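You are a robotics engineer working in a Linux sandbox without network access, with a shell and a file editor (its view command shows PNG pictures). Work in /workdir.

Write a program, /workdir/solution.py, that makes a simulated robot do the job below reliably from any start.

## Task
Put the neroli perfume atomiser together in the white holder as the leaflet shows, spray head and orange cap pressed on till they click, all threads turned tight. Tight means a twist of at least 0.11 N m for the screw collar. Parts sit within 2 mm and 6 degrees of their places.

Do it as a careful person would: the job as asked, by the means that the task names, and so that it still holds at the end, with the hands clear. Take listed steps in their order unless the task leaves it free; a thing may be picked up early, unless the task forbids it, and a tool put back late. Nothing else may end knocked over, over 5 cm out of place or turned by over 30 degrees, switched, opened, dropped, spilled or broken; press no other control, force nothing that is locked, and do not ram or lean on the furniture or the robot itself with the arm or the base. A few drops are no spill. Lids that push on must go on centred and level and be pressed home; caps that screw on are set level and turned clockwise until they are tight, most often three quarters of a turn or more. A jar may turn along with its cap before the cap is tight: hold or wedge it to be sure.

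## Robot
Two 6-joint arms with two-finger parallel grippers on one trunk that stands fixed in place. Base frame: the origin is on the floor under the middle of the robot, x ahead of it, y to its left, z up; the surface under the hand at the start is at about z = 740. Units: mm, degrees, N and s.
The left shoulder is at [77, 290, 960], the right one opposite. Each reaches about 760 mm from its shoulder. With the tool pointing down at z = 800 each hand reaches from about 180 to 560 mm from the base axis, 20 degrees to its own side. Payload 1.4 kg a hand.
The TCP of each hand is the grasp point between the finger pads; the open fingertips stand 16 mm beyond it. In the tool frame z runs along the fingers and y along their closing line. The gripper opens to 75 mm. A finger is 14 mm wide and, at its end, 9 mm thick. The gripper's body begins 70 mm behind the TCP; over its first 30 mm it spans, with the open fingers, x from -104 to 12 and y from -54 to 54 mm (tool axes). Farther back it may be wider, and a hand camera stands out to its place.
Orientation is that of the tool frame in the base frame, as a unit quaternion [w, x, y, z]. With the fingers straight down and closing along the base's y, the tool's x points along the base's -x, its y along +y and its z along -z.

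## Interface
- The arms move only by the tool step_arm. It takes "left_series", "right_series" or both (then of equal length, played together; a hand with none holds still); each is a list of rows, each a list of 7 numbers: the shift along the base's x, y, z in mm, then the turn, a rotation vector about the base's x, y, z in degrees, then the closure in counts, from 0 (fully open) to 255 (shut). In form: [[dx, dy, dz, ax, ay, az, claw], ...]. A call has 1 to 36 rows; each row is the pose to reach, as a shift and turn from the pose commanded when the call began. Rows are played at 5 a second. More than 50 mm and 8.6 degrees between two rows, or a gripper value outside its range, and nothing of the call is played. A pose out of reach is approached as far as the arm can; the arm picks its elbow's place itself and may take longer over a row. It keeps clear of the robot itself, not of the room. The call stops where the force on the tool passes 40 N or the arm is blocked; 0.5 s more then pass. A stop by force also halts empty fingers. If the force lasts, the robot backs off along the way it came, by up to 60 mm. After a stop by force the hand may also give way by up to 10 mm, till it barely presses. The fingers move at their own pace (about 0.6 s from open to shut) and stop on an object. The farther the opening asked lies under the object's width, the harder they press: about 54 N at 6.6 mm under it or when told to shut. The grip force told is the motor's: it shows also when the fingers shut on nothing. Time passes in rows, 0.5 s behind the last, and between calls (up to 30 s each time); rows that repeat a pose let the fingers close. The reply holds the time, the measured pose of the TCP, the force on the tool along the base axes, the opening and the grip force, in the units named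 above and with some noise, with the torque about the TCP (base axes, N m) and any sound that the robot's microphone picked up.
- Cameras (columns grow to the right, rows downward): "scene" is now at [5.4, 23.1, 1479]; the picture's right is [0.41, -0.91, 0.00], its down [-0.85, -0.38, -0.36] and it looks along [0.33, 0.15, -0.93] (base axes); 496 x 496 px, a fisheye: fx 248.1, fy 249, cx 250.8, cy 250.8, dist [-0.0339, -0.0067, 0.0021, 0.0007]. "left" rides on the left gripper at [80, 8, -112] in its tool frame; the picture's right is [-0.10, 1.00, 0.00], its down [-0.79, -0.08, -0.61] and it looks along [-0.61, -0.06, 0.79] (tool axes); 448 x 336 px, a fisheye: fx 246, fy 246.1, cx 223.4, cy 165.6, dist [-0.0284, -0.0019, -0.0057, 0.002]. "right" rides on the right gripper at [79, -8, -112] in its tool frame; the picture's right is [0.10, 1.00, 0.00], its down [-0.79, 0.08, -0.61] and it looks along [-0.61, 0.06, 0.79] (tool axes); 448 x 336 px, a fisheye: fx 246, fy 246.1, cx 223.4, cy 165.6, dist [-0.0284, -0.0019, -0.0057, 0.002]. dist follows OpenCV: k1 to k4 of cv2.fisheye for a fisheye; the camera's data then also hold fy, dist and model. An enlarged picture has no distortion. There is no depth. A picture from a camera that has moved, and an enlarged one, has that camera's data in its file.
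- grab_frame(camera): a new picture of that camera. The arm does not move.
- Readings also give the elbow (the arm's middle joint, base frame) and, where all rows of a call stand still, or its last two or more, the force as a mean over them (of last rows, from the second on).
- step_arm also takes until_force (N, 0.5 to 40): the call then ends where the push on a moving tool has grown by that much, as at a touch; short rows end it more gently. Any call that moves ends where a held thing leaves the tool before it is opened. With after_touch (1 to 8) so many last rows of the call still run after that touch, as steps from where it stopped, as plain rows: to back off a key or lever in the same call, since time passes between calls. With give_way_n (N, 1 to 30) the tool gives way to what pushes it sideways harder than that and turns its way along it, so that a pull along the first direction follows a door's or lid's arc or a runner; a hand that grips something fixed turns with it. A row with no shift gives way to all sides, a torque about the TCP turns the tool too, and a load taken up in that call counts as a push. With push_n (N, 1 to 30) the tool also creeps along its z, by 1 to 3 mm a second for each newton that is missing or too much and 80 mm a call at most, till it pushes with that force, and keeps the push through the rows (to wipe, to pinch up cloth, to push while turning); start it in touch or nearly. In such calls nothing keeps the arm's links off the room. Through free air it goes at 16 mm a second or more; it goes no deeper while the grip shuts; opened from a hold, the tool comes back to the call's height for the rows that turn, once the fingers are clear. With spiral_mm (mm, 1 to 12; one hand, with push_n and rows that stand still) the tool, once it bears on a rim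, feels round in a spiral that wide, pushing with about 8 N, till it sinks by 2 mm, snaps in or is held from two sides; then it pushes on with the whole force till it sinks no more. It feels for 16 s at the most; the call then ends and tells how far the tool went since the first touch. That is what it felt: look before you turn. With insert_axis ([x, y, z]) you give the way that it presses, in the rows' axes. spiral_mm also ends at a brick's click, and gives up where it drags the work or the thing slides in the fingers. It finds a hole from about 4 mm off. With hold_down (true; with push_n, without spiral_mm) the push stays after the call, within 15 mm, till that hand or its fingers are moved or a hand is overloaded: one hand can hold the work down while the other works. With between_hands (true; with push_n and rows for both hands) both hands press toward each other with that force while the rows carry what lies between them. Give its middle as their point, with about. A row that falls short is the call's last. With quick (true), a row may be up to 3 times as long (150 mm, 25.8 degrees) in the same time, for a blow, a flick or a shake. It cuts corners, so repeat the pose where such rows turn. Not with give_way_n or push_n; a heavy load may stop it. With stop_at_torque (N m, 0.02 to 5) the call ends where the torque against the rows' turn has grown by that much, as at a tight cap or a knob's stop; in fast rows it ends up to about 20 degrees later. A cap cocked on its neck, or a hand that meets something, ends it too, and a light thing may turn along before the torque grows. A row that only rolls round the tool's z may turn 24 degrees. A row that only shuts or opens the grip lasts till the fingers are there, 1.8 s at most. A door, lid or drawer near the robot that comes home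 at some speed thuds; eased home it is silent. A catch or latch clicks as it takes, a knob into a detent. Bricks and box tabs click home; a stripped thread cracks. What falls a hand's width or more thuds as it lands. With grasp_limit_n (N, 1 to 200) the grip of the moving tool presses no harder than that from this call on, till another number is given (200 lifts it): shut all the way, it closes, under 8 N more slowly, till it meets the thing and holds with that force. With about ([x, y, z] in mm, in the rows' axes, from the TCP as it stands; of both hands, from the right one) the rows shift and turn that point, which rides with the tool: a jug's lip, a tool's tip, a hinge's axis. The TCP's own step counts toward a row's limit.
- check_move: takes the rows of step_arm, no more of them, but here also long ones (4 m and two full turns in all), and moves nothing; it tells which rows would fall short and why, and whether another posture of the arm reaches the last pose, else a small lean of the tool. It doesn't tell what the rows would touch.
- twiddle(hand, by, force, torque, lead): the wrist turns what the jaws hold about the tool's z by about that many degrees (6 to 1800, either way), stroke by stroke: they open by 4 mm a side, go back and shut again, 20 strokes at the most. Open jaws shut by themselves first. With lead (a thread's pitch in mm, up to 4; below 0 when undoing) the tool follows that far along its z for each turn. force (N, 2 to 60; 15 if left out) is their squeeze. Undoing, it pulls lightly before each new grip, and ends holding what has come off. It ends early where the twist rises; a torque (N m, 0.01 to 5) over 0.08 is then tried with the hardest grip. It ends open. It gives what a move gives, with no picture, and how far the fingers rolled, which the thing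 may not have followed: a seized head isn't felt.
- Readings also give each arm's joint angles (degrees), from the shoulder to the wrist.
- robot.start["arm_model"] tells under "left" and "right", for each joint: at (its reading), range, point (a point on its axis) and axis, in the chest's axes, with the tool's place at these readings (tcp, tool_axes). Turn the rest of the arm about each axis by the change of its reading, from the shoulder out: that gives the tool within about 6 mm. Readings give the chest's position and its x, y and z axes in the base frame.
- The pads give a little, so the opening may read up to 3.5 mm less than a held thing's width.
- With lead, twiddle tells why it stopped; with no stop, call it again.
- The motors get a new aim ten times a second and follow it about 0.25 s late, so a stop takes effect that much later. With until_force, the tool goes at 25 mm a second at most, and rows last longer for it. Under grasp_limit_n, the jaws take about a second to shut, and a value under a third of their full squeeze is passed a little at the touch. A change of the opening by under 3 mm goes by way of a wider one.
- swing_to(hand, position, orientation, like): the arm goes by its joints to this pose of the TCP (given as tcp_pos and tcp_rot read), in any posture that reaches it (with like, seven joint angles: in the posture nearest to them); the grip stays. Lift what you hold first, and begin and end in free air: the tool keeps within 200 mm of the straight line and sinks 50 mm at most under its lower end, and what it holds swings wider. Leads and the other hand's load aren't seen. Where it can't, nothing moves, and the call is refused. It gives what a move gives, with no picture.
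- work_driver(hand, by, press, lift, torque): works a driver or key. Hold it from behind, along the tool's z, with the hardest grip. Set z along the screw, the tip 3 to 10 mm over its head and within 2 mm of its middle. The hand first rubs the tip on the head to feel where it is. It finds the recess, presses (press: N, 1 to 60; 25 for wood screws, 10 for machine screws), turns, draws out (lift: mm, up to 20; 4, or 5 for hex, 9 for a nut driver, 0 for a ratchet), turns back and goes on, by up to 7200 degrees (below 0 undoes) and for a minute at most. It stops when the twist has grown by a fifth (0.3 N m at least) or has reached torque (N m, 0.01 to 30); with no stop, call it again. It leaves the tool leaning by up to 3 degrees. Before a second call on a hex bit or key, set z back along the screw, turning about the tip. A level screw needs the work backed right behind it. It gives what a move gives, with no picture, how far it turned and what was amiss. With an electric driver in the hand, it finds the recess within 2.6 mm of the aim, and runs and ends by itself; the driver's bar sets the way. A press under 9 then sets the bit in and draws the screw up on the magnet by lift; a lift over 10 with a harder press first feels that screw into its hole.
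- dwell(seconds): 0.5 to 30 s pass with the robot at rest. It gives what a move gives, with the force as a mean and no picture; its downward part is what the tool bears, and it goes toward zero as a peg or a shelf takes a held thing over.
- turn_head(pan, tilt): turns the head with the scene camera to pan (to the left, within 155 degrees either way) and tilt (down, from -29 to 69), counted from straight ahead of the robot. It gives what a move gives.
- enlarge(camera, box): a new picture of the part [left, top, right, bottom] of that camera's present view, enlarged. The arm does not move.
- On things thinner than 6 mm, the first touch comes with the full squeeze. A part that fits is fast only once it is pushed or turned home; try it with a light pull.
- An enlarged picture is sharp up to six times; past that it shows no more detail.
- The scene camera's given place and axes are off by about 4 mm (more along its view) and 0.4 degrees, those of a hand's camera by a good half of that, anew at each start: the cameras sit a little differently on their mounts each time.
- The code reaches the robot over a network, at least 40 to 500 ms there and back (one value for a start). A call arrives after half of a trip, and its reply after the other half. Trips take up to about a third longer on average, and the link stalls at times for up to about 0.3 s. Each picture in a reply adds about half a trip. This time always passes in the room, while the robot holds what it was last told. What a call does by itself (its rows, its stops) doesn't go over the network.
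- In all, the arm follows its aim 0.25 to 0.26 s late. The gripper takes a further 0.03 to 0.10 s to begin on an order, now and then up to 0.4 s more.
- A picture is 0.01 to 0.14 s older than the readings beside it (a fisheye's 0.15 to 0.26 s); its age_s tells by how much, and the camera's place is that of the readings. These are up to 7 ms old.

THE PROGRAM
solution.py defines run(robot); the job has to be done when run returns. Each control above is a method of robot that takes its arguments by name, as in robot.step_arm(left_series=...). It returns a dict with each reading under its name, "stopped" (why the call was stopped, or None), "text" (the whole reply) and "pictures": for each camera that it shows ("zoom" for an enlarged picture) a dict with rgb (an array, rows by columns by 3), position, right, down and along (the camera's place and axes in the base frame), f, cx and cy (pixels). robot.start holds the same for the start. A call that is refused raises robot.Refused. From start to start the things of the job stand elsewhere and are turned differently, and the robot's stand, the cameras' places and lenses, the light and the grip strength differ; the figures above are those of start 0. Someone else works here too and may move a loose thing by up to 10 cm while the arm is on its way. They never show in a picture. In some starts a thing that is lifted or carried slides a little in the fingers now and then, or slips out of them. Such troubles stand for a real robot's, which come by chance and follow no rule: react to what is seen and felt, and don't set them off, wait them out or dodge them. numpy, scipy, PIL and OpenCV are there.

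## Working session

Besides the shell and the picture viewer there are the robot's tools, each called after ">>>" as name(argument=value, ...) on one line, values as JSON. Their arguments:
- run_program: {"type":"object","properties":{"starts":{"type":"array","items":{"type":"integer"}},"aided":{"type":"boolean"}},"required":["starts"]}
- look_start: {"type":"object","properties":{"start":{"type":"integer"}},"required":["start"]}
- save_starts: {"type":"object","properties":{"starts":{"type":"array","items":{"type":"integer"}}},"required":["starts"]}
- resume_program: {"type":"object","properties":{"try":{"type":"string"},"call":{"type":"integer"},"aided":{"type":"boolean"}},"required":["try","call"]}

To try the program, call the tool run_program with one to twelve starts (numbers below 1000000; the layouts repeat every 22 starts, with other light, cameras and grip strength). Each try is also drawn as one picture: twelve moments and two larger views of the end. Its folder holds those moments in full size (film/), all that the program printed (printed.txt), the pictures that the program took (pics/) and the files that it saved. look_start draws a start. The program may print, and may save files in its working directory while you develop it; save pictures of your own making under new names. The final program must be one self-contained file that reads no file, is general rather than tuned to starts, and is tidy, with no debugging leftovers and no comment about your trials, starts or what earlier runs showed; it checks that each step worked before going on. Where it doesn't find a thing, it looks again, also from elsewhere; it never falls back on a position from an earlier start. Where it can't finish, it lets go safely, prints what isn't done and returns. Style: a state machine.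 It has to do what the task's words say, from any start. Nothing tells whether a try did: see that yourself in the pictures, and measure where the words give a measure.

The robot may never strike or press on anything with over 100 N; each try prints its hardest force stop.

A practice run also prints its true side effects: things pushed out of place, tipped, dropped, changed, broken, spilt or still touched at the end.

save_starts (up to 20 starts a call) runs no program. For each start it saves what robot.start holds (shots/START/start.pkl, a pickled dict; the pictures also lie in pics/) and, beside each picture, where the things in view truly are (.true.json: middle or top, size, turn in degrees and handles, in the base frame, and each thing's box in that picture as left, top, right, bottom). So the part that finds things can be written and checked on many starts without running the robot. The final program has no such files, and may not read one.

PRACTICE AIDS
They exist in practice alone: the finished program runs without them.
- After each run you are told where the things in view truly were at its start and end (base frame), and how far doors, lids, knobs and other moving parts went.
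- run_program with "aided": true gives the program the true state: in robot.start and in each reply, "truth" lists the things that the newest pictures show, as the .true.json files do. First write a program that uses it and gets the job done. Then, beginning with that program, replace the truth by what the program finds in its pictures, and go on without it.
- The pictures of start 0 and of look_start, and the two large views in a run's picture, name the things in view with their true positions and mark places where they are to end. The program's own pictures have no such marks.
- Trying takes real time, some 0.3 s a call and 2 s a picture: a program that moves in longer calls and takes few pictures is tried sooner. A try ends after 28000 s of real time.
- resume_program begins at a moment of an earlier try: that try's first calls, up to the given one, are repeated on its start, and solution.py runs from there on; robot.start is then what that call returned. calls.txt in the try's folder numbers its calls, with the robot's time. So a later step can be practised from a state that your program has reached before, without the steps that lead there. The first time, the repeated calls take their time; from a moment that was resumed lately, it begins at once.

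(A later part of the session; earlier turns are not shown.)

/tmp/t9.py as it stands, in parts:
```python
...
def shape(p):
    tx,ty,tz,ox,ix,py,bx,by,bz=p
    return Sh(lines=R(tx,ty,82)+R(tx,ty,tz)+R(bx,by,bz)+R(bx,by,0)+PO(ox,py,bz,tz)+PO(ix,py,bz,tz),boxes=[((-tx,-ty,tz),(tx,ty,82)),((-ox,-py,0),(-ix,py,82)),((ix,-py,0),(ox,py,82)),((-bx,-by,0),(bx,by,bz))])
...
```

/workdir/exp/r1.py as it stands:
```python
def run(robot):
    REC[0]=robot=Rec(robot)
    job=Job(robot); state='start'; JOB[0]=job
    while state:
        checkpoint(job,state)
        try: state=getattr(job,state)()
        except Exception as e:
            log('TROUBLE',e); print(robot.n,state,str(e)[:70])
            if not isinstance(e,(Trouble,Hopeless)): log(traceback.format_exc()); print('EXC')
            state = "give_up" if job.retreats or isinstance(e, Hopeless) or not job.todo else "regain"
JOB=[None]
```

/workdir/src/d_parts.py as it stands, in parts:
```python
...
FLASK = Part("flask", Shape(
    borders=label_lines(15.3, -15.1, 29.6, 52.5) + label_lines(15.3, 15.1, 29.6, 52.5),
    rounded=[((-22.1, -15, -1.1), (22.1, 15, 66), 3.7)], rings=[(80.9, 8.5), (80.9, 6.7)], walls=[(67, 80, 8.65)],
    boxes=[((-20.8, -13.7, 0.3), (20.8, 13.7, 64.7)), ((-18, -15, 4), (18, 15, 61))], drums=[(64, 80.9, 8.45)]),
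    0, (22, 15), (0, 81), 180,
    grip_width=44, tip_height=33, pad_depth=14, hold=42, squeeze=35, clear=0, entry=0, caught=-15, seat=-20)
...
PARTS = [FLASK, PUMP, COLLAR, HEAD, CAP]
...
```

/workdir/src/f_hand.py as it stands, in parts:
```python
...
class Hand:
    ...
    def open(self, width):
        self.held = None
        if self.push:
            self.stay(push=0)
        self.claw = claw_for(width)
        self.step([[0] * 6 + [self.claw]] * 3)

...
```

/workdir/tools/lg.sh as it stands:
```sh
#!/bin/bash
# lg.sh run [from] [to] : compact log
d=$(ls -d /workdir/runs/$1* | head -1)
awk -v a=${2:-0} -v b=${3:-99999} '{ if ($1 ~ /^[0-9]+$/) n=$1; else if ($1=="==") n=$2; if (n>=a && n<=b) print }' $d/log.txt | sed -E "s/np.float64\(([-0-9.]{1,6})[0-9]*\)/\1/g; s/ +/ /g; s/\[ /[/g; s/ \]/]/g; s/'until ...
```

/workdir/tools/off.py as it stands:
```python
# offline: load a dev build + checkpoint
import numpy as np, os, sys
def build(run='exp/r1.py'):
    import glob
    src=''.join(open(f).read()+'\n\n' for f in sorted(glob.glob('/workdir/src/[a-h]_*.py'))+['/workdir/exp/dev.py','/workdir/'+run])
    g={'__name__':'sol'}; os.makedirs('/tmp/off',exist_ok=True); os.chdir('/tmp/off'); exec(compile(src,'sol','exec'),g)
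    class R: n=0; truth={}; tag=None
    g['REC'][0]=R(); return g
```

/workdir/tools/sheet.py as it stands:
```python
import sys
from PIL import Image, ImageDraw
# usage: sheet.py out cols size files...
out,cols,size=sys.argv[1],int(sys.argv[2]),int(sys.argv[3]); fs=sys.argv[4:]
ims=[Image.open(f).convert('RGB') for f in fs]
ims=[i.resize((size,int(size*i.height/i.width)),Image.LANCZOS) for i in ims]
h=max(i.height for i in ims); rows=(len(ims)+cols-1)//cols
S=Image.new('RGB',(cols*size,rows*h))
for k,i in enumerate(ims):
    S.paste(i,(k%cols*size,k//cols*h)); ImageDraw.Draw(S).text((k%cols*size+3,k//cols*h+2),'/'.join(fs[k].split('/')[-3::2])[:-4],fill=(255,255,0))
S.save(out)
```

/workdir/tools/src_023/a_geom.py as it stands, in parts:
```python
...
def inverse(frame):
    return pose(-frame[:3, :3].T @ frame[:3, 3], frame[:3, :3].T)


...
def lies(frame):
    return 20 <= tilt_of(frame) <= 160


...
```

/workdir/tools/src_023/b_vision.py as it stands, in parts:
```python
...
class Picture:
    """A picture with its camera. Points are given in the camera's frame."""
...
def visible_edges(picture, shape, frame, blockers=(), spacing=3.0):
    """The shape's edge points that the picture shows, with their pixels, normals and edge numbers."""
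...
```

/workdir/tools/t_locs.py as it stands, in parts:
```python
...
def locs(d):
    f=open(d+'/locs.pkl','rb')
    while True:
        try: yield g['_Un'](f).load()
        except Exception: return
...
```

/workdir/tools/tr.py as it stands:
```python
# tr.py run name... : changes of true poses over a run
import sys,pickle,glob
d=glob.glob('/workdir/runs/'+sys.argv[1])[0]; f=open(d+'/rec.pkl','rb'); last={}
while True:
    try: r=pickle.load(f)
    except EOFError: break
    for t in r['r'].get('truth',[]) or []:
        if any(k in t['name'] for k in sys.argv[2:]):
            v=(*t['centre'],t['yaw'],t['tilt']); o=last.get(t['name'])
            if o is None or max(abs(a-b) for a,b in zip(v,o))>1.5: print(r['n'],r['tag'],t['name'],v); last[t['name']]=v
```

View /tmp/a.png

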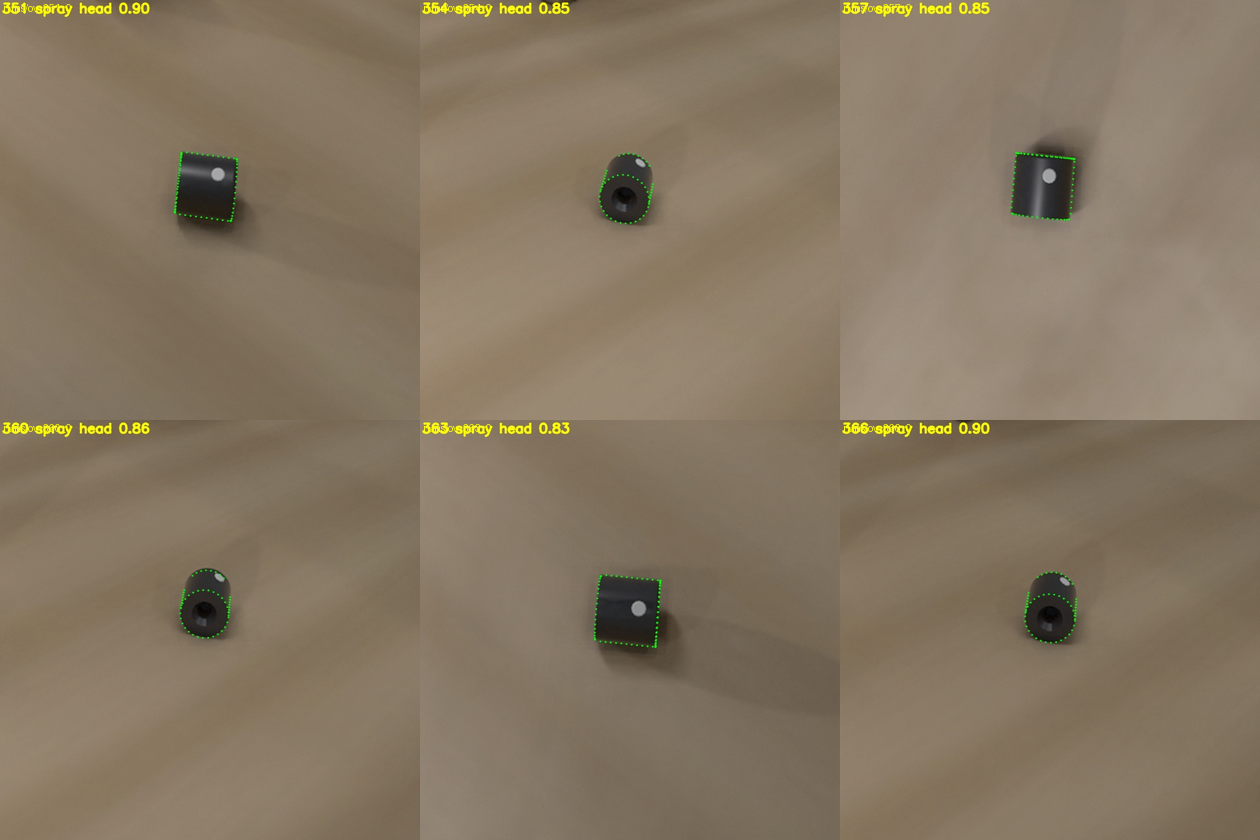

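```bash
cd /workdir; grep -v "^  [0-9]* [lr] " runs/024_start95/log.txt | cut -c1-200 | sed 's/np.float64//g; s/ rss=.*//; s/ sig=.*dist/ dist/' | awk '/DROP/{p=1} p' | head -120; tools/py tools/tr.py 024_start95 "neroli flask"
```

```text
DROP flask carry [ 424.4 -311.9  842.9]
TROUBLE the flask slipped in the fingers
== 48 regain flask t=103
== 52 inspect flask t=108
== 54 verify flask t=112
  55 fit white holder s=0.82 n=362 d=[-1.1 -1.8  0.5 -0.4  0.2 -0.2] dist=232
  56 fit flask s=0.08 n=325 d=[ 0.  -0.1  1.4 -0.   0.1 -0. ] dist=245
  56 fit flask s=0.08 n=329 d=[-0.6  0.1  1.7 -0.2  0.1 -0. ] dist=245
  57 fit flask s=0.08 n=302 d=[-0.5 -0.2  3.4 -3.  -1.8  1.2] dist=245
  57 fit flask s=0.18 n=391 d=[ 2.6  0.8 19.9  3.4  2.6  1. ] dist=245
placed flask None
== 57 survey flask t=123
  60 locate pump stand at [ 550.4 -220.4] -> (array([ 550.5, -220.4]), 39) 0.91 ([547.0, -223.0, 781.0], -142.0, 0)
  61 locate pump at [ 550.5 -220.4] -> (array([ 550.3, -220.3]), 0) 0.83 ([547.0, -223.0, 797.0], -142.0, 0)
  62 locate collar at [ 394.  -217.6] -> (array([ 393.7, -217.6]), 0) 0.89 ([391.0, -218.0, 748.0], 80.0, 0)
  63 locate spray head at [ 299.7 -435.2] -> (array([ 299.7, -435.2]), 0) 0.95 ([294.0, -433.0, 747.0], 177.0, 0)
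  64 locate orange cap at [ 395.4 -544.8] -> (array([ 395.3, -544.9]), 0) 0.83 ([387.0, -543.0, 761.0], -9.0, 0)
  69 locate flask at [ 515.6 -362.8] -> (array([ 523.5, -371.2]), 143) 0.47 ([534.0, -382.0, 762.0], 156.0, 90)
  69 locate flask at [ 515.6 -362.8] -> (array([ 567.3, -402.8]), 74) 0.59 ([534.0, -382.0, 762.0], 156.0, 90)
  70 locate flask at [643.9 -61.5] -> (array([639.2, -78.5]), 102) 0.04 ([534.0, -382.0, 762.0], 156.0, 90)
  70 locate flask at [643.9 -61.5] -> (array([634.1, -65.5]), 70) 0.05 ([534.0, -382.0, 762.0], 156.0, 90)
== 70 plan flask t=155
plan ((22.233555501920787), 'right', Grip(yaw=180, lean=45, shallow=False), (50.0), (-34.0), array([ 300., -300.])) tilt 89.63975010132923
== 70 approach flask t=170
  72 locate flask at [ 511.3 -357.3] -> (array([ 490.1, -341.9]), 146) 0.36 ([534.0, -382.0, 762.0], 156.0, 90)
  72 locate flask at [ 511.3 -357.3] -> (array([ 505. , -352.5]), 156) 0.80 ([534.0, -382.0, 762.0], 156.0, 90)
  73 fit flask s=0.79 n=226 d=[ 1.9  0.1  3.3  0.1  0.3 -0.1] dist=269
== 73 plan flask t=186
plan ((30.463957666519157), 'right', Grip(yaw=0, lean=45, shallow=False), (58.13010235415598), (45.934382860287144), array([ 340., -260.])) tilt 90.93438286028714
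== 73 approach flask t=197
  74 locate flask at [ 512.1 -358.8] -> (array([ 490.4, -342.2]), 146) 0.37 ([534.0, -382.0, 762.0], 156.0, 90)
  74 locate flask at [ 512.1 -358.8] -> (array([ 505.8, -353.2]), 155) 0.79 ([534.0, -382.0, 762.0], 156.0, 90)
  75 fit flask s=0.79 n=228 d=[ 1.4  0.1  2.2  0.1  0.1 -0.1] dist=270
  79 fit flask s=0.72 n=378 d=[-2.1 -2.8  1.   0.3  0.3 -0.2] dist=116
== 80 grasp flask t=217
at grasp [-0.6  0.2  1.4  0.2 -0.1 -0.1]
  93 fit flask s=0.73 n=504 d=[ 0.3 -0.3  0.6 -0.4 -0.9  0.2] dist=96
== 95 set_down flask t=241
  100 fit flask s=0.72 n=455 d=[ 4.6  0.   0.2  0.2  0.7 -0.1] dist=97
set down ((739.5686892657328), (784.3823242485457)) 89.6222141873133
== 108 survey flask t=278
  113 locate pump stand at [ 550.5 -220.4] -> (array([ 550.5, -220.4]), 39) 0.91 ([547.0, -223.0, 781.0], -142.0, 0)
  114 locate flask at [ 330.7 -253.5] -> (array([ 319.5, -258.2]), 48) 0.34 ([335.0, -259.0, 762.0], -123.0, 90)
  114 locate flask at [ 330.7 -253.5] -> (array([ 316.5, -292.1]), -9) 0.71 ([335.0, -259.0, 762.0], -123.0, 90)
  115 locate pump at [ 550.5 -220.4] -> (array([ 550.3, -220.3]), 0) 0.83 ([547.0, -223.0, 797.0], -142.0, 0)
  116 locate collar at [ 393.7 -217.6] -> (array([ 393.7, -217.6]), 0) 0.89 ([391.0, -218.0, 748.0], 80.0, 0)
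  117 locate spray head at [ 299.7 -435.2] -> (array([ 299.7, -435.2]), 0) 0.94 ([294.0, -433.0, 747.0], 177.0, 0)
  118 locate orange cap at [ 395.3 -544.9] -> (array([ 395.4, -544.8]), 0) 0.82 ([387.0, -543.0, 761.0], -9.0, 0)
== 122 plan flask t=314
plan ((24.193557699795488), 'right', Grip(yaw=0, lean=0, shallow=False), (68.43494882292201), (-0.18784338756955776), array([ 300., -220.])) tilt 89.81215661243043
== 123 approach flask t=325
  126 locate flask at [ 335.4 -262.9] -> (array([ 333.1, -262.4]), 58) 0.34 ([335.0, -259.0, 762.0], -123.0, 90)
  126 locate flask at [ 335.4 -262.9] -> (array([ 317.1, -290.4]), -160) 0.64 ([335.0, -259.0, 762.0], -123.0, 90)
  127 fit flask s=0.70 n=228 d=[ 2.5  0.6 -0.   0.3 -0.8  0.1] dist=238
  131 fit flask s=0.16 n=350 d=[-0.2 -1.4 -1.   3.  -0.3 -0.4] dist=168
  131 fit flask s=0.14 n=350 d=[-1.1 -0.8 -0.5  0.4  0.1 -1.5] dist=168
TROUBLE the flask isn't where it was seen
== 131 regain flask t=350
== 136 survey flask t=357
  140 locate pump stand at [ 550.5 -220.4] -> (array([ 550.5, -220.4]), 39) 0.91 ([547.0, -223.0, 781.0], -142.0, 0)
  141 locate pump at [ 550.5 -220.4] -> (array([ 550.3, -220.3]), 0) 0.83 ([547.0, -223.0, 797.0], -142.0, 0)
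  142 locate collar at [ 393.7 -217.6] -> (array([ 393.7, -217.6]), 0) 0.89 ([391.0, -218.0, 748.0], 80.0, 0)
  143 locate spray head at [ 299.7 -435.2] -> (array([ 299.7, -435.2]), 0) 0.95 ([294.0, -433.0, 747.0], 177.0, 0)
  144 locate orange cap at [ 395.4 -544.8] -> (array([ 395.3, -544.9]), 0) 0.82 ([387.0, -543.0, 761.0], -9.0, 0)
  149 locate flask at [ 319.2 -329.8] -> (array([ 324.3, -327.6]), 105) 0.31 ([327.0, -321.0, 762.0], -107.0, 90)
  149 locate flask at [ 319.2 -329.8] -> (array([ 307. , -353.3]), -37) 0.71 ([327.0, -321.0, 762.0], -107.0, 90)
== 149 plan flask t=390
plan ((27.54345784964329), 'right', Grip(yaw=0, lean=-26, shallow=True), (-4.763641690726178), (50.0), array([ 540., -340.])) tilt 90.00152695773829
== 150 approach flask t=408
  153 locate flask at [ 332.8 -319.3] -> (array([ 321.8, -324.7]), 53) 0.31 ([327.0, -321.0, 762.0], -107.0, 90)
  153 locate flask at [ 332.8 -319.3] -> (array([ 345.6, -295.1]), 166) 0.51 ([327.0, -321.0, 762.0], -107.0, 90)
  154 fit flask s=0.61 n=193 d=[-0.6  0.3 -5.7 -0.1 -1.6  1.2] dist=260
  154 fit flask s=0.61 n=194 d=[-1.  -0.1  6.4 -0.  -0.4 -0.3] dist=260
== 154 plan flask t=429
plan ((22.877924766760135), 'right', Grip(yaw=180, lean=51, shallow=False), (83.13010235415598), (-34.0), array([ 340., -260.])) tilt 87.40582191684153
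== 154 approach flask t=437
  156 locate flask at [ 313.9 -347.3] -> (array([ 305.5, -368.6]), 65) 0.35 ([327.0, -321.0, 762.0], -107.0, 90)
  156 locate flask at [ 313.9 -347.3] -> (array([ 305.2, -351.8]), 35) 0.52 ([327.0, -321.0, 762.0], -107.0, 90)
  157 fit flask s=0.64 n=308 d=[-0.1 -0.3  2.3 -1.1  1.8 -0. ] dist=273
== 157 plan flask t=454
plan ((27.56444055434938), 'right', Grip(yaw=0, lean=-26, shallow=True), (-4.763641690726178), (50.0), array([ 540., -340.])) tilt 90.05082261923914
== 157 approach flask t=460
  159 locate flask at [ 332.4 -316.3] -> (array([ 323.3, -325.6]), 54) 0.27 ([327.0, -321.0, 762.0], -107.0, 90)
  159 locate flask at [ 332.4 -316.3] -> (array([ 345.3, -295.2]), 166) 0.53 ([327.0, -321.0, 762.0], -107.0, 90)
  160 fit flask s=0.59 n=254 d=[-0.4 -0.1  6.8 -0.1 -0.8 -0.1] dist=259
  160 fit flask s=0.59 n=201 d=[-0.   0.4 -5.4 -0.2 -2.   1.7] dist=259
== 160 plan flask t=476
plan ((22.796757699231797), 'right', Grip(yaw=180, lean=51, shallow=False), (83.13010235415598), (-34.0), array([ 340., -260.])) tilt 88.04125649152162
== 160 approach flask t=482
  162 locate flask at [ 307.6 -357. ] -> (array([ 303.9, -375. ]), 54) 0.27 ([327.0, -321.0, 762.0], -107.0, 90)
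  162 locate flask at [ 307.6 -357. ] -> (array([ 304.3, -359.9]), 57) 0.46 ([327.0, -321.0, 762.0], -107.0, 90)
  163 fit flask s=0.62 n=306 d=[-0.2  2.9  8.6  6.6  3.4 -0.6] dist=273
  163 fit flask s=0.62 n=306 d=[-0.1  2.9  8.9  6.7  3.5 -0.5] dist=273
== 163 plan flask t=501
plan ((27.543704353935087), 'right', Grip(yaw=0, lean=-26, shallow=True), (-4.763641690726178), (50.0), array([ 540., -340.])) tilt 90.03158258464566
== 163 approach flask t=508
  165 locate flask at [ 331.3 -317.8] -> (array([ 331. , -319.4]), 54) 0.27 ([327.0, -321.0, 762.0], -107.0, 90)
  165 locate flask at [ 331.3 -317.8] -> (array([ 349. , -290.4]), -175) 0.54 ([327.0, -321.0, 762.0], -107.0, 90)
  166 fit flask s=0.61 n=201 d=[ 0.1 -0.3  0.  -0.1 -0.2 -0.5] dist=259
  166 fit flask s=0.60 n=203 d=[ 0.2 -0.3  0.  -0.1 -0.2 -0.6] dist=259
== 166 plan flask t=529
plan ((22.93999339426236), 'right', Grip(yaw=180, lean=51, shallow=False), (83.13010235415598), (-34.0), array([ 340., -260.])) tilt 87.21097805767923
== 166 approach flask t=536
  168 locate flask at [ 313.  -347.3] -> (array([ 302.6, -373.2]), 68) 0.35 ([327.0, -321.0, 762.0], -107.0, 90)
  168 locate flask at [ 313.  -347.3] -> (array([ 304.6, -353.4]), 34) 0.52 ([327.0, -321.0, 762.0], -107.0, 90)
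  169 fit flask s=0.64 n=316 d=[ 0.  -0.7  1.1 -1.5  1.2 -0.2] dist=269
== 169 plan flask t=553
plan ((27.39953108780555), 'right', Grip(yaw=0, lean=-26, shallow=True), (-4.763641690726178), (50.0), array([ 540., -340.])) tilt 89.37194206361089
== 169 approach flask t=557
  171 locate flask at [ 331.3 -318.9] -> (array([ 323.4, -326. ]), 54) 0.35 ([327.0, -321.0, 762.0], -107.0, 90)
  171 locate flask at [ 331.3 -318.9] -> (array([ 350.2, -291.5]), -164) 0.33 ([327.0, -321.0, 762.0], -107.0, 90)
  172 fit flask s=0.36 n=333 d=[ 0.5 -0.1 -0.3 -0.2  0.  -0. ] dist=283
  172 fit flask s=0.31 n=263 d=[ 6.  -0.2  2.4 -0.3  0.   0.1] dist=283
TROUBLE the flask isn't where it was seen
== 172 regain flask t=574
== 175 survey flask t=580
  179 locate pump stand at [ 550.5 -220.4] -> (array([ 550.5, -220.4]), 39) 0.91 ([547.0, -223.0, 781.0], -142.0, 0)
  180 locate pump at [ 550.5 -220.4] -> (array([ 550.3, -220.3]), 0) 0.82 ([547.0, -223.0, 797.0], -142.0, 0)
  181 locate collar at [ 393.7 -217.6] -> (array([ 393.7, -217.6]), 0) 0.89 ([391.0, -218.0, 748.0], 80.0, 0)
  182 locate spray head at [ 299.7 -435.2] -> (array([ 299.7, -435.2]), 0) 0.97 ([294.0, -433.0, 747.0], 177.0, 0)
0 None neroli flask (505.0, -353.0, 780.0, 6.0, 0)
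43 grasp neroli flask (501.0, -352.0, 782.0, 6.0, 1)
44 grasp neroli flask (504.0, -352.0, 792.0, 6.0, 0)
45 carry neroli flask (504.0, -352.0, 830.0, 6.0, 0)
46 carry neroli flask (420.0, -313.0, 834.0, 45.0, 1)
47 carry neroli flask (430.0, -318.0, 810.0, 14.0, 10)
48 carry neroli flask (534.0, -382.0, 762.0, 156.0, 90)
92 grasp neroli flask (534.0, -382.0, 762.0, 127.0, 90)
94 grasp neroli flask (527.0, -381.0, 763.0, 173.0, 92)
95 grasp neroli flask (533.0, -382.0, 773.0, 153.0, 90)
96 set_down neroli flask (533.0, -382.0, 817.0, 152.0, 90)
97 set_down neroli flask (338.0, -262.0, 811.0, -38.0, 90)
98 set_down neroli flask (337.0, -260.0, 813.0, -22.0, 90)
99 set_down neroli flask (336.0, -260.0, 781.0, -21.0, 90)
101 set_down neroli flask (335.0, -259.0, 775.0, 155.0, 90)
102 set_down neroli flask (334.0, -259.0, 768.0, 138.0, 90)
103 set_down neroli flask (334.0, -259.0, 762.0, 150.0, 90)
104 set_down neroli flask (335.0, -259.0, 762.0, 134.0, 90)
105 set_down neroli flask (335.0, -259.0, 762.0, -123.0, 90)
129 approach neroli flask (330.0, -294.0, 762.0, -122.0, 90)
130 approach neroli flask (327.0, -321.0, 762.0, -107.0, 90)
```

```bash
cd /workdir; d=runs/024_start95; tools/py tools/sheet.py /tmp/a.png 4 380 $d/ov_073_0.jpg $d/ov_079_0.jpg $d/ov_100_0.jpg $d/ov_127_0.jpg $d/ov_131_0.jpg $d/ov_154_0.jpg $d/ov_157_0.jpg $d/ov_160_0.jpg; tools/lg.sh 024_start95 122 136 | cut -c1-230
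```

```text
== 122 plan flask t=314 rss=265 cpu=50
plan (24.19, 'right', Grip(yaw=0, lean=0, shallow=False), 68.43, -0.18, array([300., -220.])) tilt 89.81
 123 r 3x[0. 0. 0. 0. 0. 0. 0.] -> [116.5 -485.8 1020.9] F[-0.8 1.4 -0.2] T[-0.01, -0.01, 0.0] w75.0 g0.1
== 123 approach flask t=325 rss=265 cpu=56
 124 r 24x[215.1 217.2 -127.2 -2.1 0.1 121.6 0.] -> [330.4 -269.4 894.3] F[-0.2 0.4 0.4] T[0.01, 0.03, 0.0] w75.0 g0.1
 125 r 2x[6. 19. -7.1 0.5 -0.3 7.7 0.] -> [334.5 -249.6 886.1] F[-1. 0.1 -0.2] T[0.01, 0.0, -0.03] w75.0 g0.0
 126 locate flask at [335.4 -262.9] -> (array([333.1, -262.4]), 58) 0.34 ([335.0, -259.0, 762.0], -123.0, 90)
 126 locate flask at [335.4 -262.9] -> (array([317.1, -290.4]), -160) 0.64 ([335.0, -259.0, 762.0], -123.0, 90)
 127 fit flask s=0.70 n=228 d=[2.5 0.6 -0. 0.3 -0.8 0.1] sig=[3.2 8.3 8.4 8. 4. 4.] f=594 dist=238
 128 r 3x[0. 0. 0. 0. 0. 0. 105.4] -> [335.1 -248.9 885.3] F[-1. 0.2 -0.7] T[0.03, -0.04, 0.01] w43.6 g0.0
 129 r 3x[0.5 -2.8 -74.5 0.3 0.3 -0.1 105.4] -> [337.7 -251. 813.4] F[0.3 1. 0.9] T[-0.01, 0.01, 0.02] w43.6 g0.0
 130 r 1x[-1.5 -1.7 2.6 0.1 0.1 -0.1 105.4] -> [334.8 -252.7 812.9] F[0.1 0.2 -0.5] T[0.01, -0.01, -0.01] w43.6 g0.1
 131 fit flask s=0.16 n=350 d=[-0.2 -1.4 -1. 3. -0.3 -0.4] sig=[1.7 2.8 3.1 2.1 1.1 1.1] f=605 dist=168
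 131 fit flask s=0.14 n=350 d=[-1.1 -0.8 -0.5 0.4 0.1 -1.5] sig=[3.1 3.8 4. 2.1 1.2 1.2] f=605 dist=168
TROUBLE the flask isn't where it was seen
== 131 regain flask t=350 rss=265 cpu=60
 132 r 3x[0. 0. 0. 0. 0. 0. 106.8] -> [334.8 -252.7 812.8] F[0.7 1.1 -0.7] T[0.0, 0.0, -0.02] w43.6 g0.0
 133 r 2x[2.7 1. 10.9 -0. -0.5 -0.1 106.8] -> [336.5 -251.9 823.4] F[-1.1 -0.4 0.1] T[0.02, 0.0, -0.01] w43.6 g0.1
 134 r 5x[-1.2 -0.7 25.1 -0.1 0.1 -0.2 106.8] -> [335.2 -253.3 848.8] F[-0.8 0.4 -0.7] T[-0.03, -0.03, -0.03] w43.6 g0.1
 135 r 5x[-0.7 1.2 26.2 -0.1 -0.1 0.1 106.8] -> [335.8 -252.3 874.4] F[-0.2 -0.5 -0.3] T[0.03, 0.0, 0.01] w43.6 g0.0
 136 r 3x[-0.6 -0.1 13.9 -0.1 -0. -0.1 106.8] -> [335.1 -252. 887.8] F[-0.1 -1.3 -0.9] T[-0.01, -0.05, 0.0] w43.6 g0.1
== 136 survey flask t=357 rss=265 cpu=60
```

View /tmp/a.png

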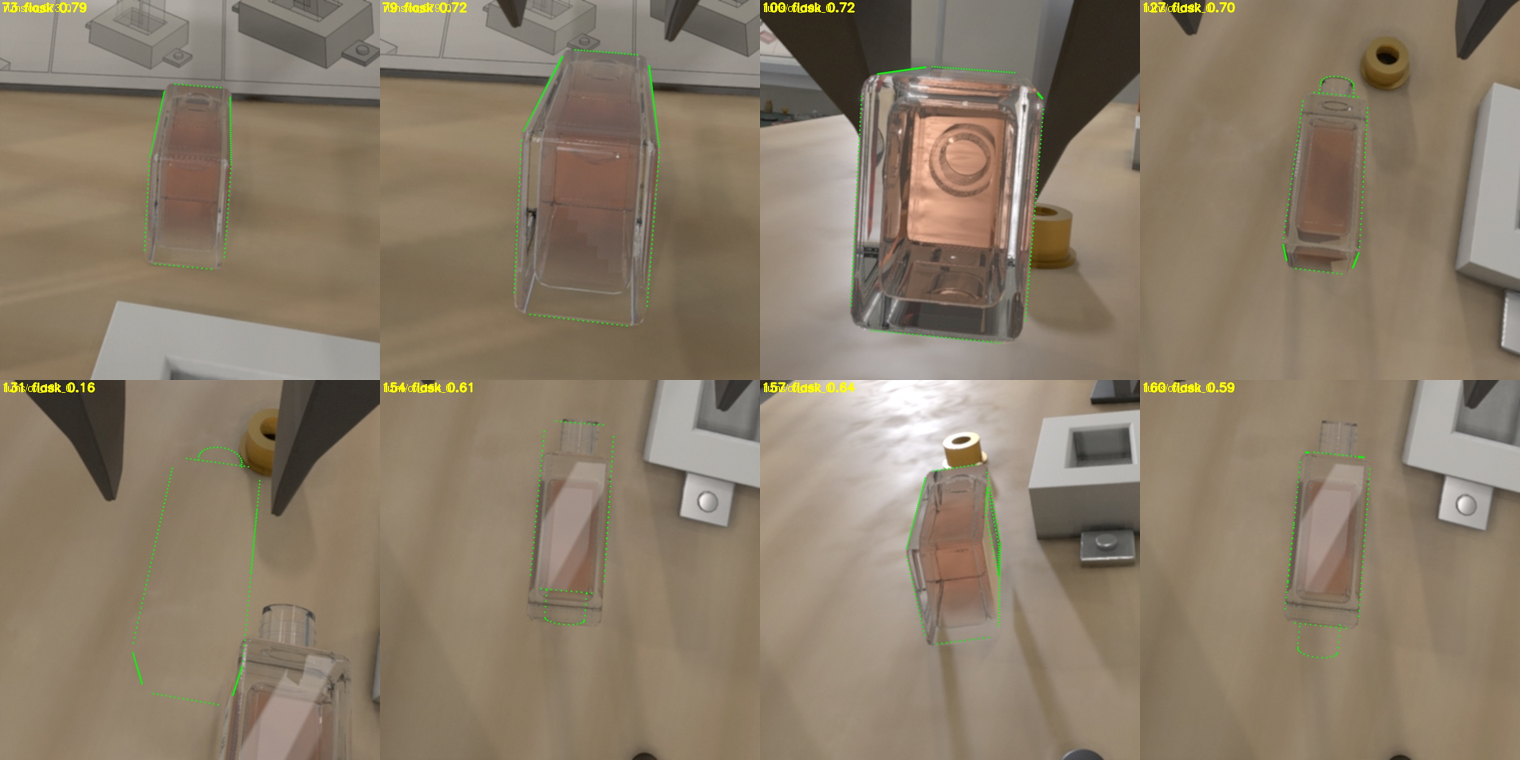

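```bash
cd /workdir; cat tools/t_locs.py; cat tools/t_fits.py; for s in 90 93 97; do echo "#### $s"; grep -v "^  [0-9]* [lr] " runs/024_start$s/log.txt | cut -c1-200 | sed 's/np.float64//g; s/ rss=.*//; s/ sig=.*dist/ dist/' | awk '/DROP/{p=1} p' | grep -v "locate \(pump\|collar\|spray\|orange\)" | head -34; done
```

```text
from t_fits import *
import sys
def locs(d):
    f=open(d+'/locs.pkl','rb')
    while True:
        try: yield g['_Un'](f).load()
        except Exception: return
if __name__=='__main__':
  S=collections.defaultdict(list)
  for d in sorted(glob.glob(f'/workdir/runs/{sys.argv[1]}*')):
    for r in locs(d):
        if r['place'] is None: continue
        P=Picture(r['pic']); ts=table_share(P,colour_classes(P),r['thing'],r['place'],r['known'])
        ok=r['truth'] is not None and np.linalg.norm(carry(r['place'],r['thing'].middle)[:2]-r['truth']['centre'][:2])<28 or r['thing'] is HOLDER and r['worth']>.55
        S[r['thing'].name,bool(ok)].append((r['worth'],r['worth']*ts))
  for k,v in sorted(S.items()):
    v=np.array(v); print(k,len(v),[np.percentile(v[:,i],[0,5,50,95,100]).round(2).tolist() for i in(0,1)])
import off,glob,numpy as np,collections
g=off.build(); globals().update({k:v for k,v in g.items() if k!='__name__'})
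def load(d):
    f=open(d+'/fits.pkl','rb')
    while True:
        try: yield g['_Un'](f).load()
        except Exception: return
T={t.name:t for t in PARTS+[HOLDER,STAND]}
best_fit0=g['_best_fit']
#### 90
DROP flask grasp [ 503.8 -254.6  792.1]
TROUBLE the flask slipped in the fingers
== 44 regain flask t=79
== 47 carry flask t=83
DROP flask carry [ 520.5 -129.9  842.5]
TROUBLE the flask slipped in the fingers
== 51 regain flask t=91
== 55 inspect flask t=94
== 57 verify flask t=97
  58 fit white holder s=0.88 n=368 d=[-2.2 -2.4  0.7 -0.1 -0.1 -0.2] dist=236
  59 fit flask s=0.15 n=314 d=[ 0.1 -0.   0.1  0.1 -0.2  0. ] dist=248
  59 fit flask s=0.22 n=311 d=[-5.6 -5.4 -0.6 -0.1 -0.2 -0.1] dist=248
  60 fit flask s=0.29 n=285 d=[-2.5 -1.6 -1.3  6.4 -7.1  1.7] dist=248
  60 fit flask s=0.29 n=311 d=[ -3.3  -4.4  10.2   7.4 -10.8   0.6] dist=248
placed flask None
== 60 survey flask t=109
  72 locate flask at [498.4 145.3] -> (array([511. , 133.1]), 171) 0.05 ([583.0, -117.0, 772.0], 78.0, 113)
  72 locate flask at [498.4 145.3] -> (array([493. , 136.4]), 37) 0.05 ([583.0, -117.0, 772.0], 78.0, 113)
  73 locate flask at [500.4 193.9] -> (array([498.2, 178.1]), 59) 0.04 ([583.0, -117.0, 772.0], 78.0, 113)
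  73 locate flask at [500.4 193.9] -> (array([497.3, 147.2]), 179) 0.03 ([583.0, -117.0, 772.0], 78.0, 113)
  74 locate flask at [ 805.6 -348.5] -> (array([ 787.6, -333.2]), 164) 0.01 ([583.0, -117.0, 772.0], 78.0, 113)
  74 locate flask at [ 805.6 -348.5] -> (array([ 824.6, -319.8]), -161) 0.04 ([583.0, -117.0, 772.0], 78.0, 113)
== 75 search flask t=148
  80 locate flask at [ 562.1 -110.5] -> (array([ 583.9, -107.3]), 138) 0.26 ([583.0, -117.0, 772.0], 78.0, 113)
  80 locate flask at [ 562.1 -110.5] -> (array([ 606.5, -128.6]), 131) 0.42 ([583.0, -117.0, 772.0], 78.0, 113)
  81 locate flask at [628.4  38.6] -> (array([621.9,  84. ]), 90) 0.23 ([583.0, -117.0, 772.0], 78.0, 113)
  81 locate flask at [628.4  38.6] -> (array([641.7,  62.1]), -170) 0.27 ([583.0, -117.0, 772.0], 78.0, 113)
  82 locate flask at [536.4 176.7] -> (array([527.3, 195.7]), 54) 0.02 ([583.0, -117.0, 772.0], 78.0, 113)
  82 locate flask at [536.4 176.7] -> (array([487.6, 264.4]), 113) 0.06 ([583.0, -117.0, 772.0], 78.0, 113)
  83 locate flask at [488.5 217.2] -> (array([480. , 196.6]), 85) 0.07 ([583.0, -117.0, 772.0], 78.0, 113)
  83 locate flask at [488.5 217.2] -> (array([476.3, 184.5]), -156) 0.08 ([583.0, -117.0, 772.0], 78.0, 113)
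  88 locate flask at [500.4 193.9] -> (array([498.3, 178.1]), 60) 0.04 ([583.0, -117.0, 772.0], 78.0, 113)
  88 locate flask at [500.4 193.9] -> (array([461.2, 191.7]), 90) 0.03 ([583.0, -117.0, 772.0], 78.0, 113)
  89 locate flask at [498.4 145.3] -> (array([499.1, 131.4]), 1) 0.05 ([583.0, -117.0, 772.0], 78.0, 113)
#### 93
DROP flask carry [ 391.  -282.4  844.1]
TROUBLE the flask slipped in the fingers
== 51 regain flask t=117
== 55 inspect flask t=122
== 57 verify flask t=125
  58 fit white holder s=0.79 n=395 d=[-1.  -1.2  0.5  0.2 -0.3 -0.2] dist=234
  59 fit flask s=0.24 n=324 d=[-0.2 -0.3 -0.7  0.4 -0.4 -0.3] dist=247
  59 fit flask s=0.39 n=325 d=[-7.  -8.3 -0.7  0.3 -0.4 -0.3] dist=247
  60 fit flask s=0.32 n=290 d=[ 0.4 -1.9 -1.8 -0.7 -0.  -1. ] dist=247
  60 fit flask s=0.34 n=290 d=[ 0.6 -2.1 -1.9 -0.9 -0.2 -0.8] dist=247
placed flask None
== 60 survey flask t=138
  72 locate flask at [ 381.3 -277.2] -> None 0.00 ([404.0, -298.0, 783.0], 44.0, 90)
  72 locate flask at [ 381.3 -277.2] -> (array([ 421.4, -313.6]), -133) 0.36 ([404.0, -298.0, 783.0], 44.0, 90)
  73 locate flask at [616.5 -34.2] -> (array([628. , -44.4]), 171) 0.03 ([404.0, -298.0, 783.0], 44.0, 90)
  73 locate flask at [616.5 -34.2] -> (array([606. , -37.4]), 89) 0.04 ([404.0, -298.0, 783.0], 44.0, 90)
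== 73 search flask t=174
  78 locate flask at [ 392.6 -304. ] -> None 0.00 ([404.0, -298.0, 783.0], 44.0, 90)
  78 locate flask at [ 392.6 -304. ] -> (array([ 364. , -340.9]), 57) 0.34 ([404.0, -298.0, 783.0], 44.0, 90)
  79 locate flask at [611.6 -90.6] -> (array([ 595.9, -113.5]), 45) 0.05 ([404.0, -298.0, 783.0], 44.0, 90)
  79 locate flask at [611.6 -90.6] -> (array([614.2, -91.3]), -63) 0.06 ([404.0, -298.0, 783.0], 44.0, 90)
  80 locate flask at [628.2   6.9] -> (array([633.4,  28.6]), 50) 0.07 ([404.0, -298.0, 783.0], 44.0, 90)
  80 locate flask at [628.2   6.9] -> (array([691.3,  -6.2]), -138) 0.13 ([404.0, -298.0, 783.0], 44.0, 90)
  85 locate flask at [ 381.3 -277.2] -> None 0.00 ([404.0, -298.0, 783.0], 44.0, 90)
  85 locate flask at [ 381.3 -277.2] -> (array([ 355.1, -248.9]), 44) 0.35 ([404.0, -298.0, 783.0], 44.0, 90)
  86 locate flask at [616.5 -34.2] -> (array([627.9, -44.1]), 171) 0.03 ([404.0, -298.0, 783.0], 44.0, 90)
  86 locate flask at [616.5 -34.2] -> (array([580.1, -14.9]), 49) 0.03 ([404.0, -298.0, 783.0], 44.0, 90)
== 86 search flask t=218
  90 locate flask at [ 379.7 -273.2] -> None 0.00 ([404.0, -298.0, 783.0], 44.0, 90)
  90 locate flask at [ 379.7 -273.2] -> (array([ 354.8, -243.2]), 47) 0.39 ([404.0, -298.0, 783.0], 44.0, 90)
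  91 locate flask at [ 318.9 -715.4] -> (array([ 333.5, -756.5]), 98) 0.00 ([404.0, -298.0, 783.0], 44.0, 90)
  91 locate flask at [ 318.9 -715.4] -> (array([ 366.3, -804.7]), -86) 0.03 ([404.0, -298.0, 783.0], 44.0, 90)
  92 locate flask at [ 175.2 -623.3] -> (array([ 169. , -667.2]), 81) 0.05 ([404.0, -298.0, 783.0], 44.0, 90)
  92 locate flask at [ 175.2 -623.3] -> (array([ 170.3, -656.9]), -112) 0.09 ([404.0, -298.0, 783.0], 44.0, 90)
#### 97
DROP flask carry [ 420.  -318.9  865.9]
TROUBLE the flask slipped in the fingers
== 57 regain flask t=104
TROUBLE the flask slipped in the fingers
== 59 regain flask t=107
== 63 inspect flask t=111
== 65 verify flask t=115
  66 fit white holder s=0.82 n=394 d=[-0.8 -1.6  0.4 -0.5 -0.1 -0.4] dist=238
  67 fit flask s=0.14 n=291 d=[ 0.2  0.5 -6.1 -0.7  0.5 -0.1] dist=252
  67 fit flask s=0.23 n=248 d=[ -5.5   2.4 -13.3  -0.3   0.1   0.1] dist=252
  68 fit flask s=0.22 n=280 d=[ -1.8  -1.7  -0.3   3.9 -11.7   0.7] dist=253
  68 fit flask s=0.15 n=275 d=[ 1.6  2.7 -3.2  4.4 -1.6  3.5] dist=253
placed flask None
== 68 survey flask t=129
  80 locate flask at [ 435.8 -355.1] -> (array([ 429.5, -359.4]), 111) 0.38 ([455.0, -366.0, 769.0], -150.0, 120)
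  80 locate flask at [ 435.8 -355.1] -> (array([ 443.9, -335.8]), 21) 0.39 ([455.0, -366.0, 769.0], -150.0, 120)
  81 locate flask at [638.  -69.3] -> (array([633.4, -86.1]), 104) 0.04 ([455.0, -366.0, 769.0], -150.0, 120)
  81 locate flask at [638.  -69.3] -> (array([628.7, -73.1]), 82) 0.05 ([455.0, -366.0, 769.0], -150.0, 120)
== 81 search flask t=159
  86 locate flask at [ 432.2 -367.9] -> (array([ 437.4, -366.4]), 86) 0.38 ([455.0, -366.0, 769.0], -150.0, 120)
  86 locate flask at [ 432.2 -367.9] -> (array([ 455.6, -386.2]), 121) 0.45 ([455.0, -366.0, 769.0], -150.0, 120)
  87 locate flask at [651.4 -27.2] -> (array([685.4, -11.4]), 51) 0.04 ([455.0, -366.0, 769.0], -150.0, 120)
  87 locate flask at [651.4 -27.2] -> (array([721.8, -33.9]), -142) 0.11 ([455.0, -366.0, 769.0], -150.0, 120)
  88 locate flask at [ 631.1 -124.8] -> (array([ 640.9, -122.4]), 49) 0.03 ([455.0, -366.0, 769.0], -150.0, 120)
  88 locate flask at [ 631.1 -124.8] -> (array([ 640.5, -121.7]), -3) 0.07 ([455.0, -366.0, 769.0], -150.0, 120)
== 88 plan flask t=185
plan ((30.79769625193086), 'right', Grip(yaw=180, lean=-33, shallow=True), (-75.0), (-30.451696679113496), array([ 300., -300.])) tilt 87.4516966791135
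== 88 approach flask t=189
  91 locate flask at [ 454.4 -349.3] -> (array([ 446.7, -365.6]), 118) 0.30 ([455.0, -366.0, 769.0], -150.0, 120)
  91 locate flask at [ 454.4 -349.3] -> (array([ 457.1, -383.8]), -151) 0.49 ([455.0, -366.0, 769.0], -150.0, 120)
  92 fit flask s=0.63 n=207 d=[-0.2 -0.5  0.1  0.1 -0.1 -0.7] dist=273
== 92 plan flask t=208
plan ((166.66673123583294), 'right', Grip(yaw=180, lean=8, shallow=False), (-1.56505117707799), (7.3294450104478415), array([ 380., -460.])) tilt 90.67055498955217
== 92 approach flask t=214
```

```bash
cd /workdir; cat tools/off.py; cat > /tmp/v.py <<'E'
from t_locs import *
import cv2
def show(r,place=None,txt=''):
    P=Picture(r['pic']); im=(255*(P.rgb/255.)**0.7).astype(np.uint8).copy()
    place=r['place'] if place is None else place
    if place is not None:
        for u,v in visible_edges(P,r['thing'].shape,inverse(P.pose)@place,[],spacing=4)[1]: cv2.circle(im,(int(u*16),int(v*16)),10,(0,255,0),-1,cv2.LINE_AA,4)
    if P.width==448: im=im[::-1,::-1].copy()
    im=cv2.resize(im,(400,400)); cv2.putText(im,f"{r['n']} {r['worth']:.2f} {txt}",(3,20),0,.6,(255,255,0),2)
    return im
def sheet(ims,cols,path='/tmp/a.png'):
    while len(ims)%cols: ims.append(0*ims[0])
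    cv2.imwrite(path,np.vstack([np.hstack(ims[i:i+cols]) for i in range(0,len(ims),cols)])[:,:,::-1])
if __name__=='__main__':
  ims=[]
  for s in (90,93,97):
    k=0
    for r in locs(f'/workdir/runs/024_start{s}'):
        if r['thing'] is FLASK and r['truth'] and r['truth']['tilt']>30 and np.linalg.norm(r['middle'][:2]-r['truth']['centre'][:2])<45 and r['place'] is not None and lies(r['place']) and k<4:
            k+=1; ims.append(show(r,txt=str(s)))
  sheet(ims,4)
E
cp /tmp/v.py tools/vloc.py; tools/py tools/vloc.py
```

```text
# offline: load a dev build + checkpoint
import numpy as np, os, sys
def build(run='exp/r1.py'):
    import glob
    src=''.join(open(f).read()+'\n\n' for f in sorted(glob.glob('/workdir/src/[a-h]_*.py'))+['/workdir/exp/dev.py','/workdir/'+run])
    g={'__name__':'sol'}; os.makedirs('/tmp/off',exist_ok=True); os.chdir('/tmp/off'); exec(compile(src,'sol','exec'),g)
    class R: n=0; truth={}; tag=None
    g['REC'][0]=R(); return g
```

View /tmp/a.png

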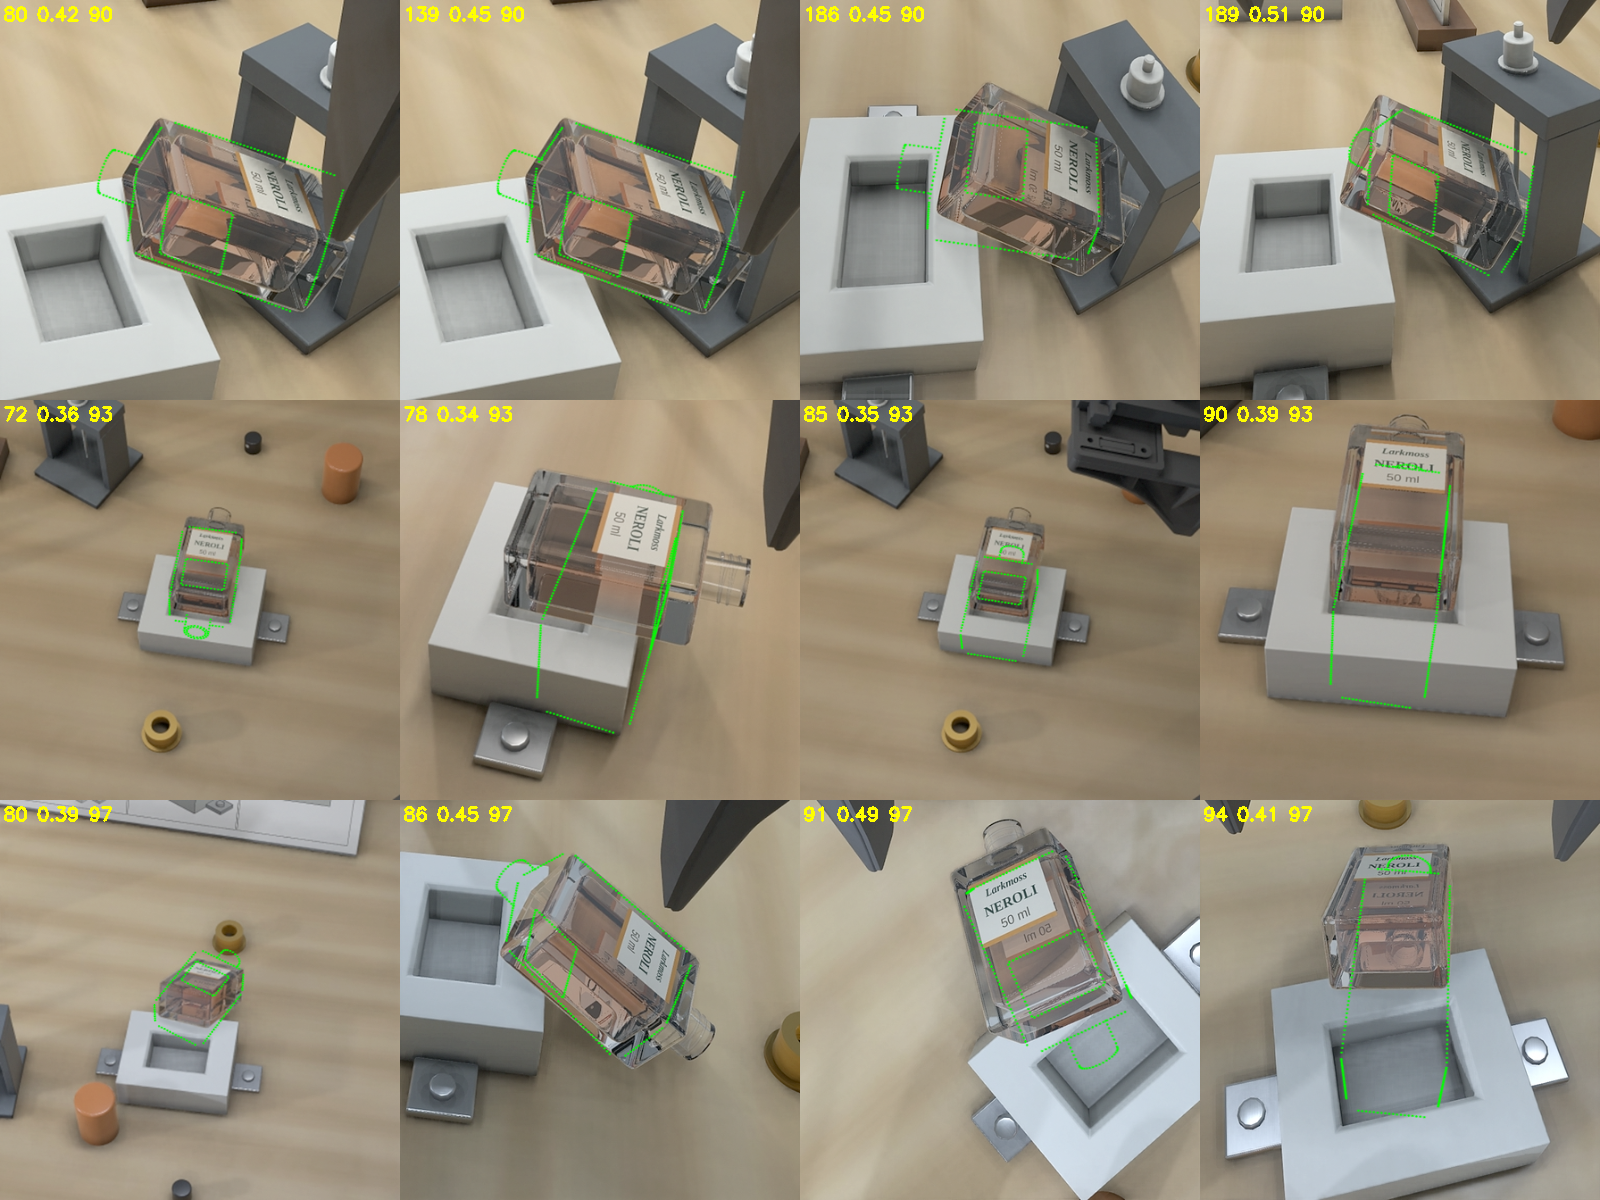

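```bash
cd /workdir; cp -r src tools/src_024; ls -d runs/*/ | tr '\n' ' ' | cut -c1-3000; ls runs/*/locs.pkl | wc -l; df -h /workdir | tail -1
cat > tools/mk_fallen.py <<'E'
# collect pictures of fallen parts (with truth) from the runs
from t_locs import *
import pickle
out=[];seen=collections.Counter()
for d in sorted(glob.glob('/workdir/runs/02[0-9]_*')+glob.glob('/workdir/runs/03[0-9]_*')):
    import os
    if not os.path.exists(d+'/locs.pkl'): continue
    last=None
    for r in locs(d):
        t=r['truth']
        if t and r['thing'] in PARTS and t['tilt']>30 and np.linalg.norm(r['middle'][:2]-t['centre'][:2])<50 and r['n']!=last:
            last=r['n']; key=(d,r['thing'].name,tuple(np.round(np.array(t['centre'])/8)),r['pic']['rgb'].shape[0])
            seen[key]+=1
            if seen[key]<=(4 if key[3]==448 else 1):
                out.append(dict(run=d[14:],n=r['n'],thing=r['thing'].name,middle=r['middle'],known={k.name:v for k,v in r['known'].items()},truth=t,pic=r['pic']))
pickle.dump(out,open('/workdir/tools/fallen.pkl','wb')); print(len(out),collections.Counter((r['thing'],r['pic']['rgb'].shape[0]) for r in out))
E
tools/py tools/mk_fallen.py
```

```text
runs/002_start1/ runs/003_start0/ runs/004_start3/ runs/005_start3/ runs/006_start0/ runs/006_start1/ runs/006_start10/ runs/006_start2/ runs/006_start4/ runs/006_start5/ runs/006_start6/ runs/006_start7/ runs/006_start8/ runs/006_start9/ runs/007_start0/ runs/008_start18/ runs/009_start3/ runs/010_start3/ runs/011_start3/ runs/012_start3/ runs/013_start0/ runs/013_start6/ runs/014_start0/ runs/014_start1/ runs/014_start10/ runs/014_start12/ runs/014_start4/ runs/014_start5/ runs/014_start6/ runs/014_start7/ runs/015_start0/ runs/015_start1/ runs/015_start10/ runs/015_start11/ runs/015_start13/ runs/015_start14/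 runs/015_start2/ runs/015_start7/ runs/015_start8/ runs/015_start9/ runs/016_start10/ runs/016_start14/ runs/016_start15/ runs/016_start16/ runs/016_start17/ runs/016_start18/ runs/016_start19/ runs/016_start2/ runs/016_start7/ runs/016_start9/ runs/017_start14/ runs/017_start17/ runs/017_start19/ runs/017_start2/ runs/017_start22/ runs/017_start25/ runs/017_start26/ runs/017_start27/ runs/017_start28/ runs/017_start34/ runs/020_start34/ runs/020_start45/ runs/020_start47/ runs/020_start48/ runs/020_start49/ runs/020_start50/ runs/020_start51/ runs/020_start52/ runs/020_start53/ runs/020_start56/ runs/021_start34/ runs/021_start44/ runs/021_start46/ runs/021_start47/ runs/021_start50/ runs/021_start54/ runs/021_start57/ runs/021_start58/ runs/021_start59/ runs/021_start60/ runs/021_start61/ runs/021_start63/ runs/022_start0/ runs/022_start3/ runs/023_start66/ runs/023_start67/ runs/023_start68/ runs/023_start70/ runs/023_start71/ runs/023_start72/ runs/023_start73/ runs/023_start74/ runs/023_start75/ runs/023_start77/ runs/023_start78/ runs/023_start83/ runs/024_start88/ runs/024_start89/ runs/024_start90/ runs/024_start91/ runs/024_start92/ runs/024_start93/ runs/024_start94/ runs/024_start95/ runs/024_start96/ runs/024_start97/ 
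37
/dev/vda        252G  9.5G   72G  12% /
29 Counter({('flask', 448): 19, ('flask', 496): 5, ('spray head', 448): 4, ('spray head', 496): 1})
```

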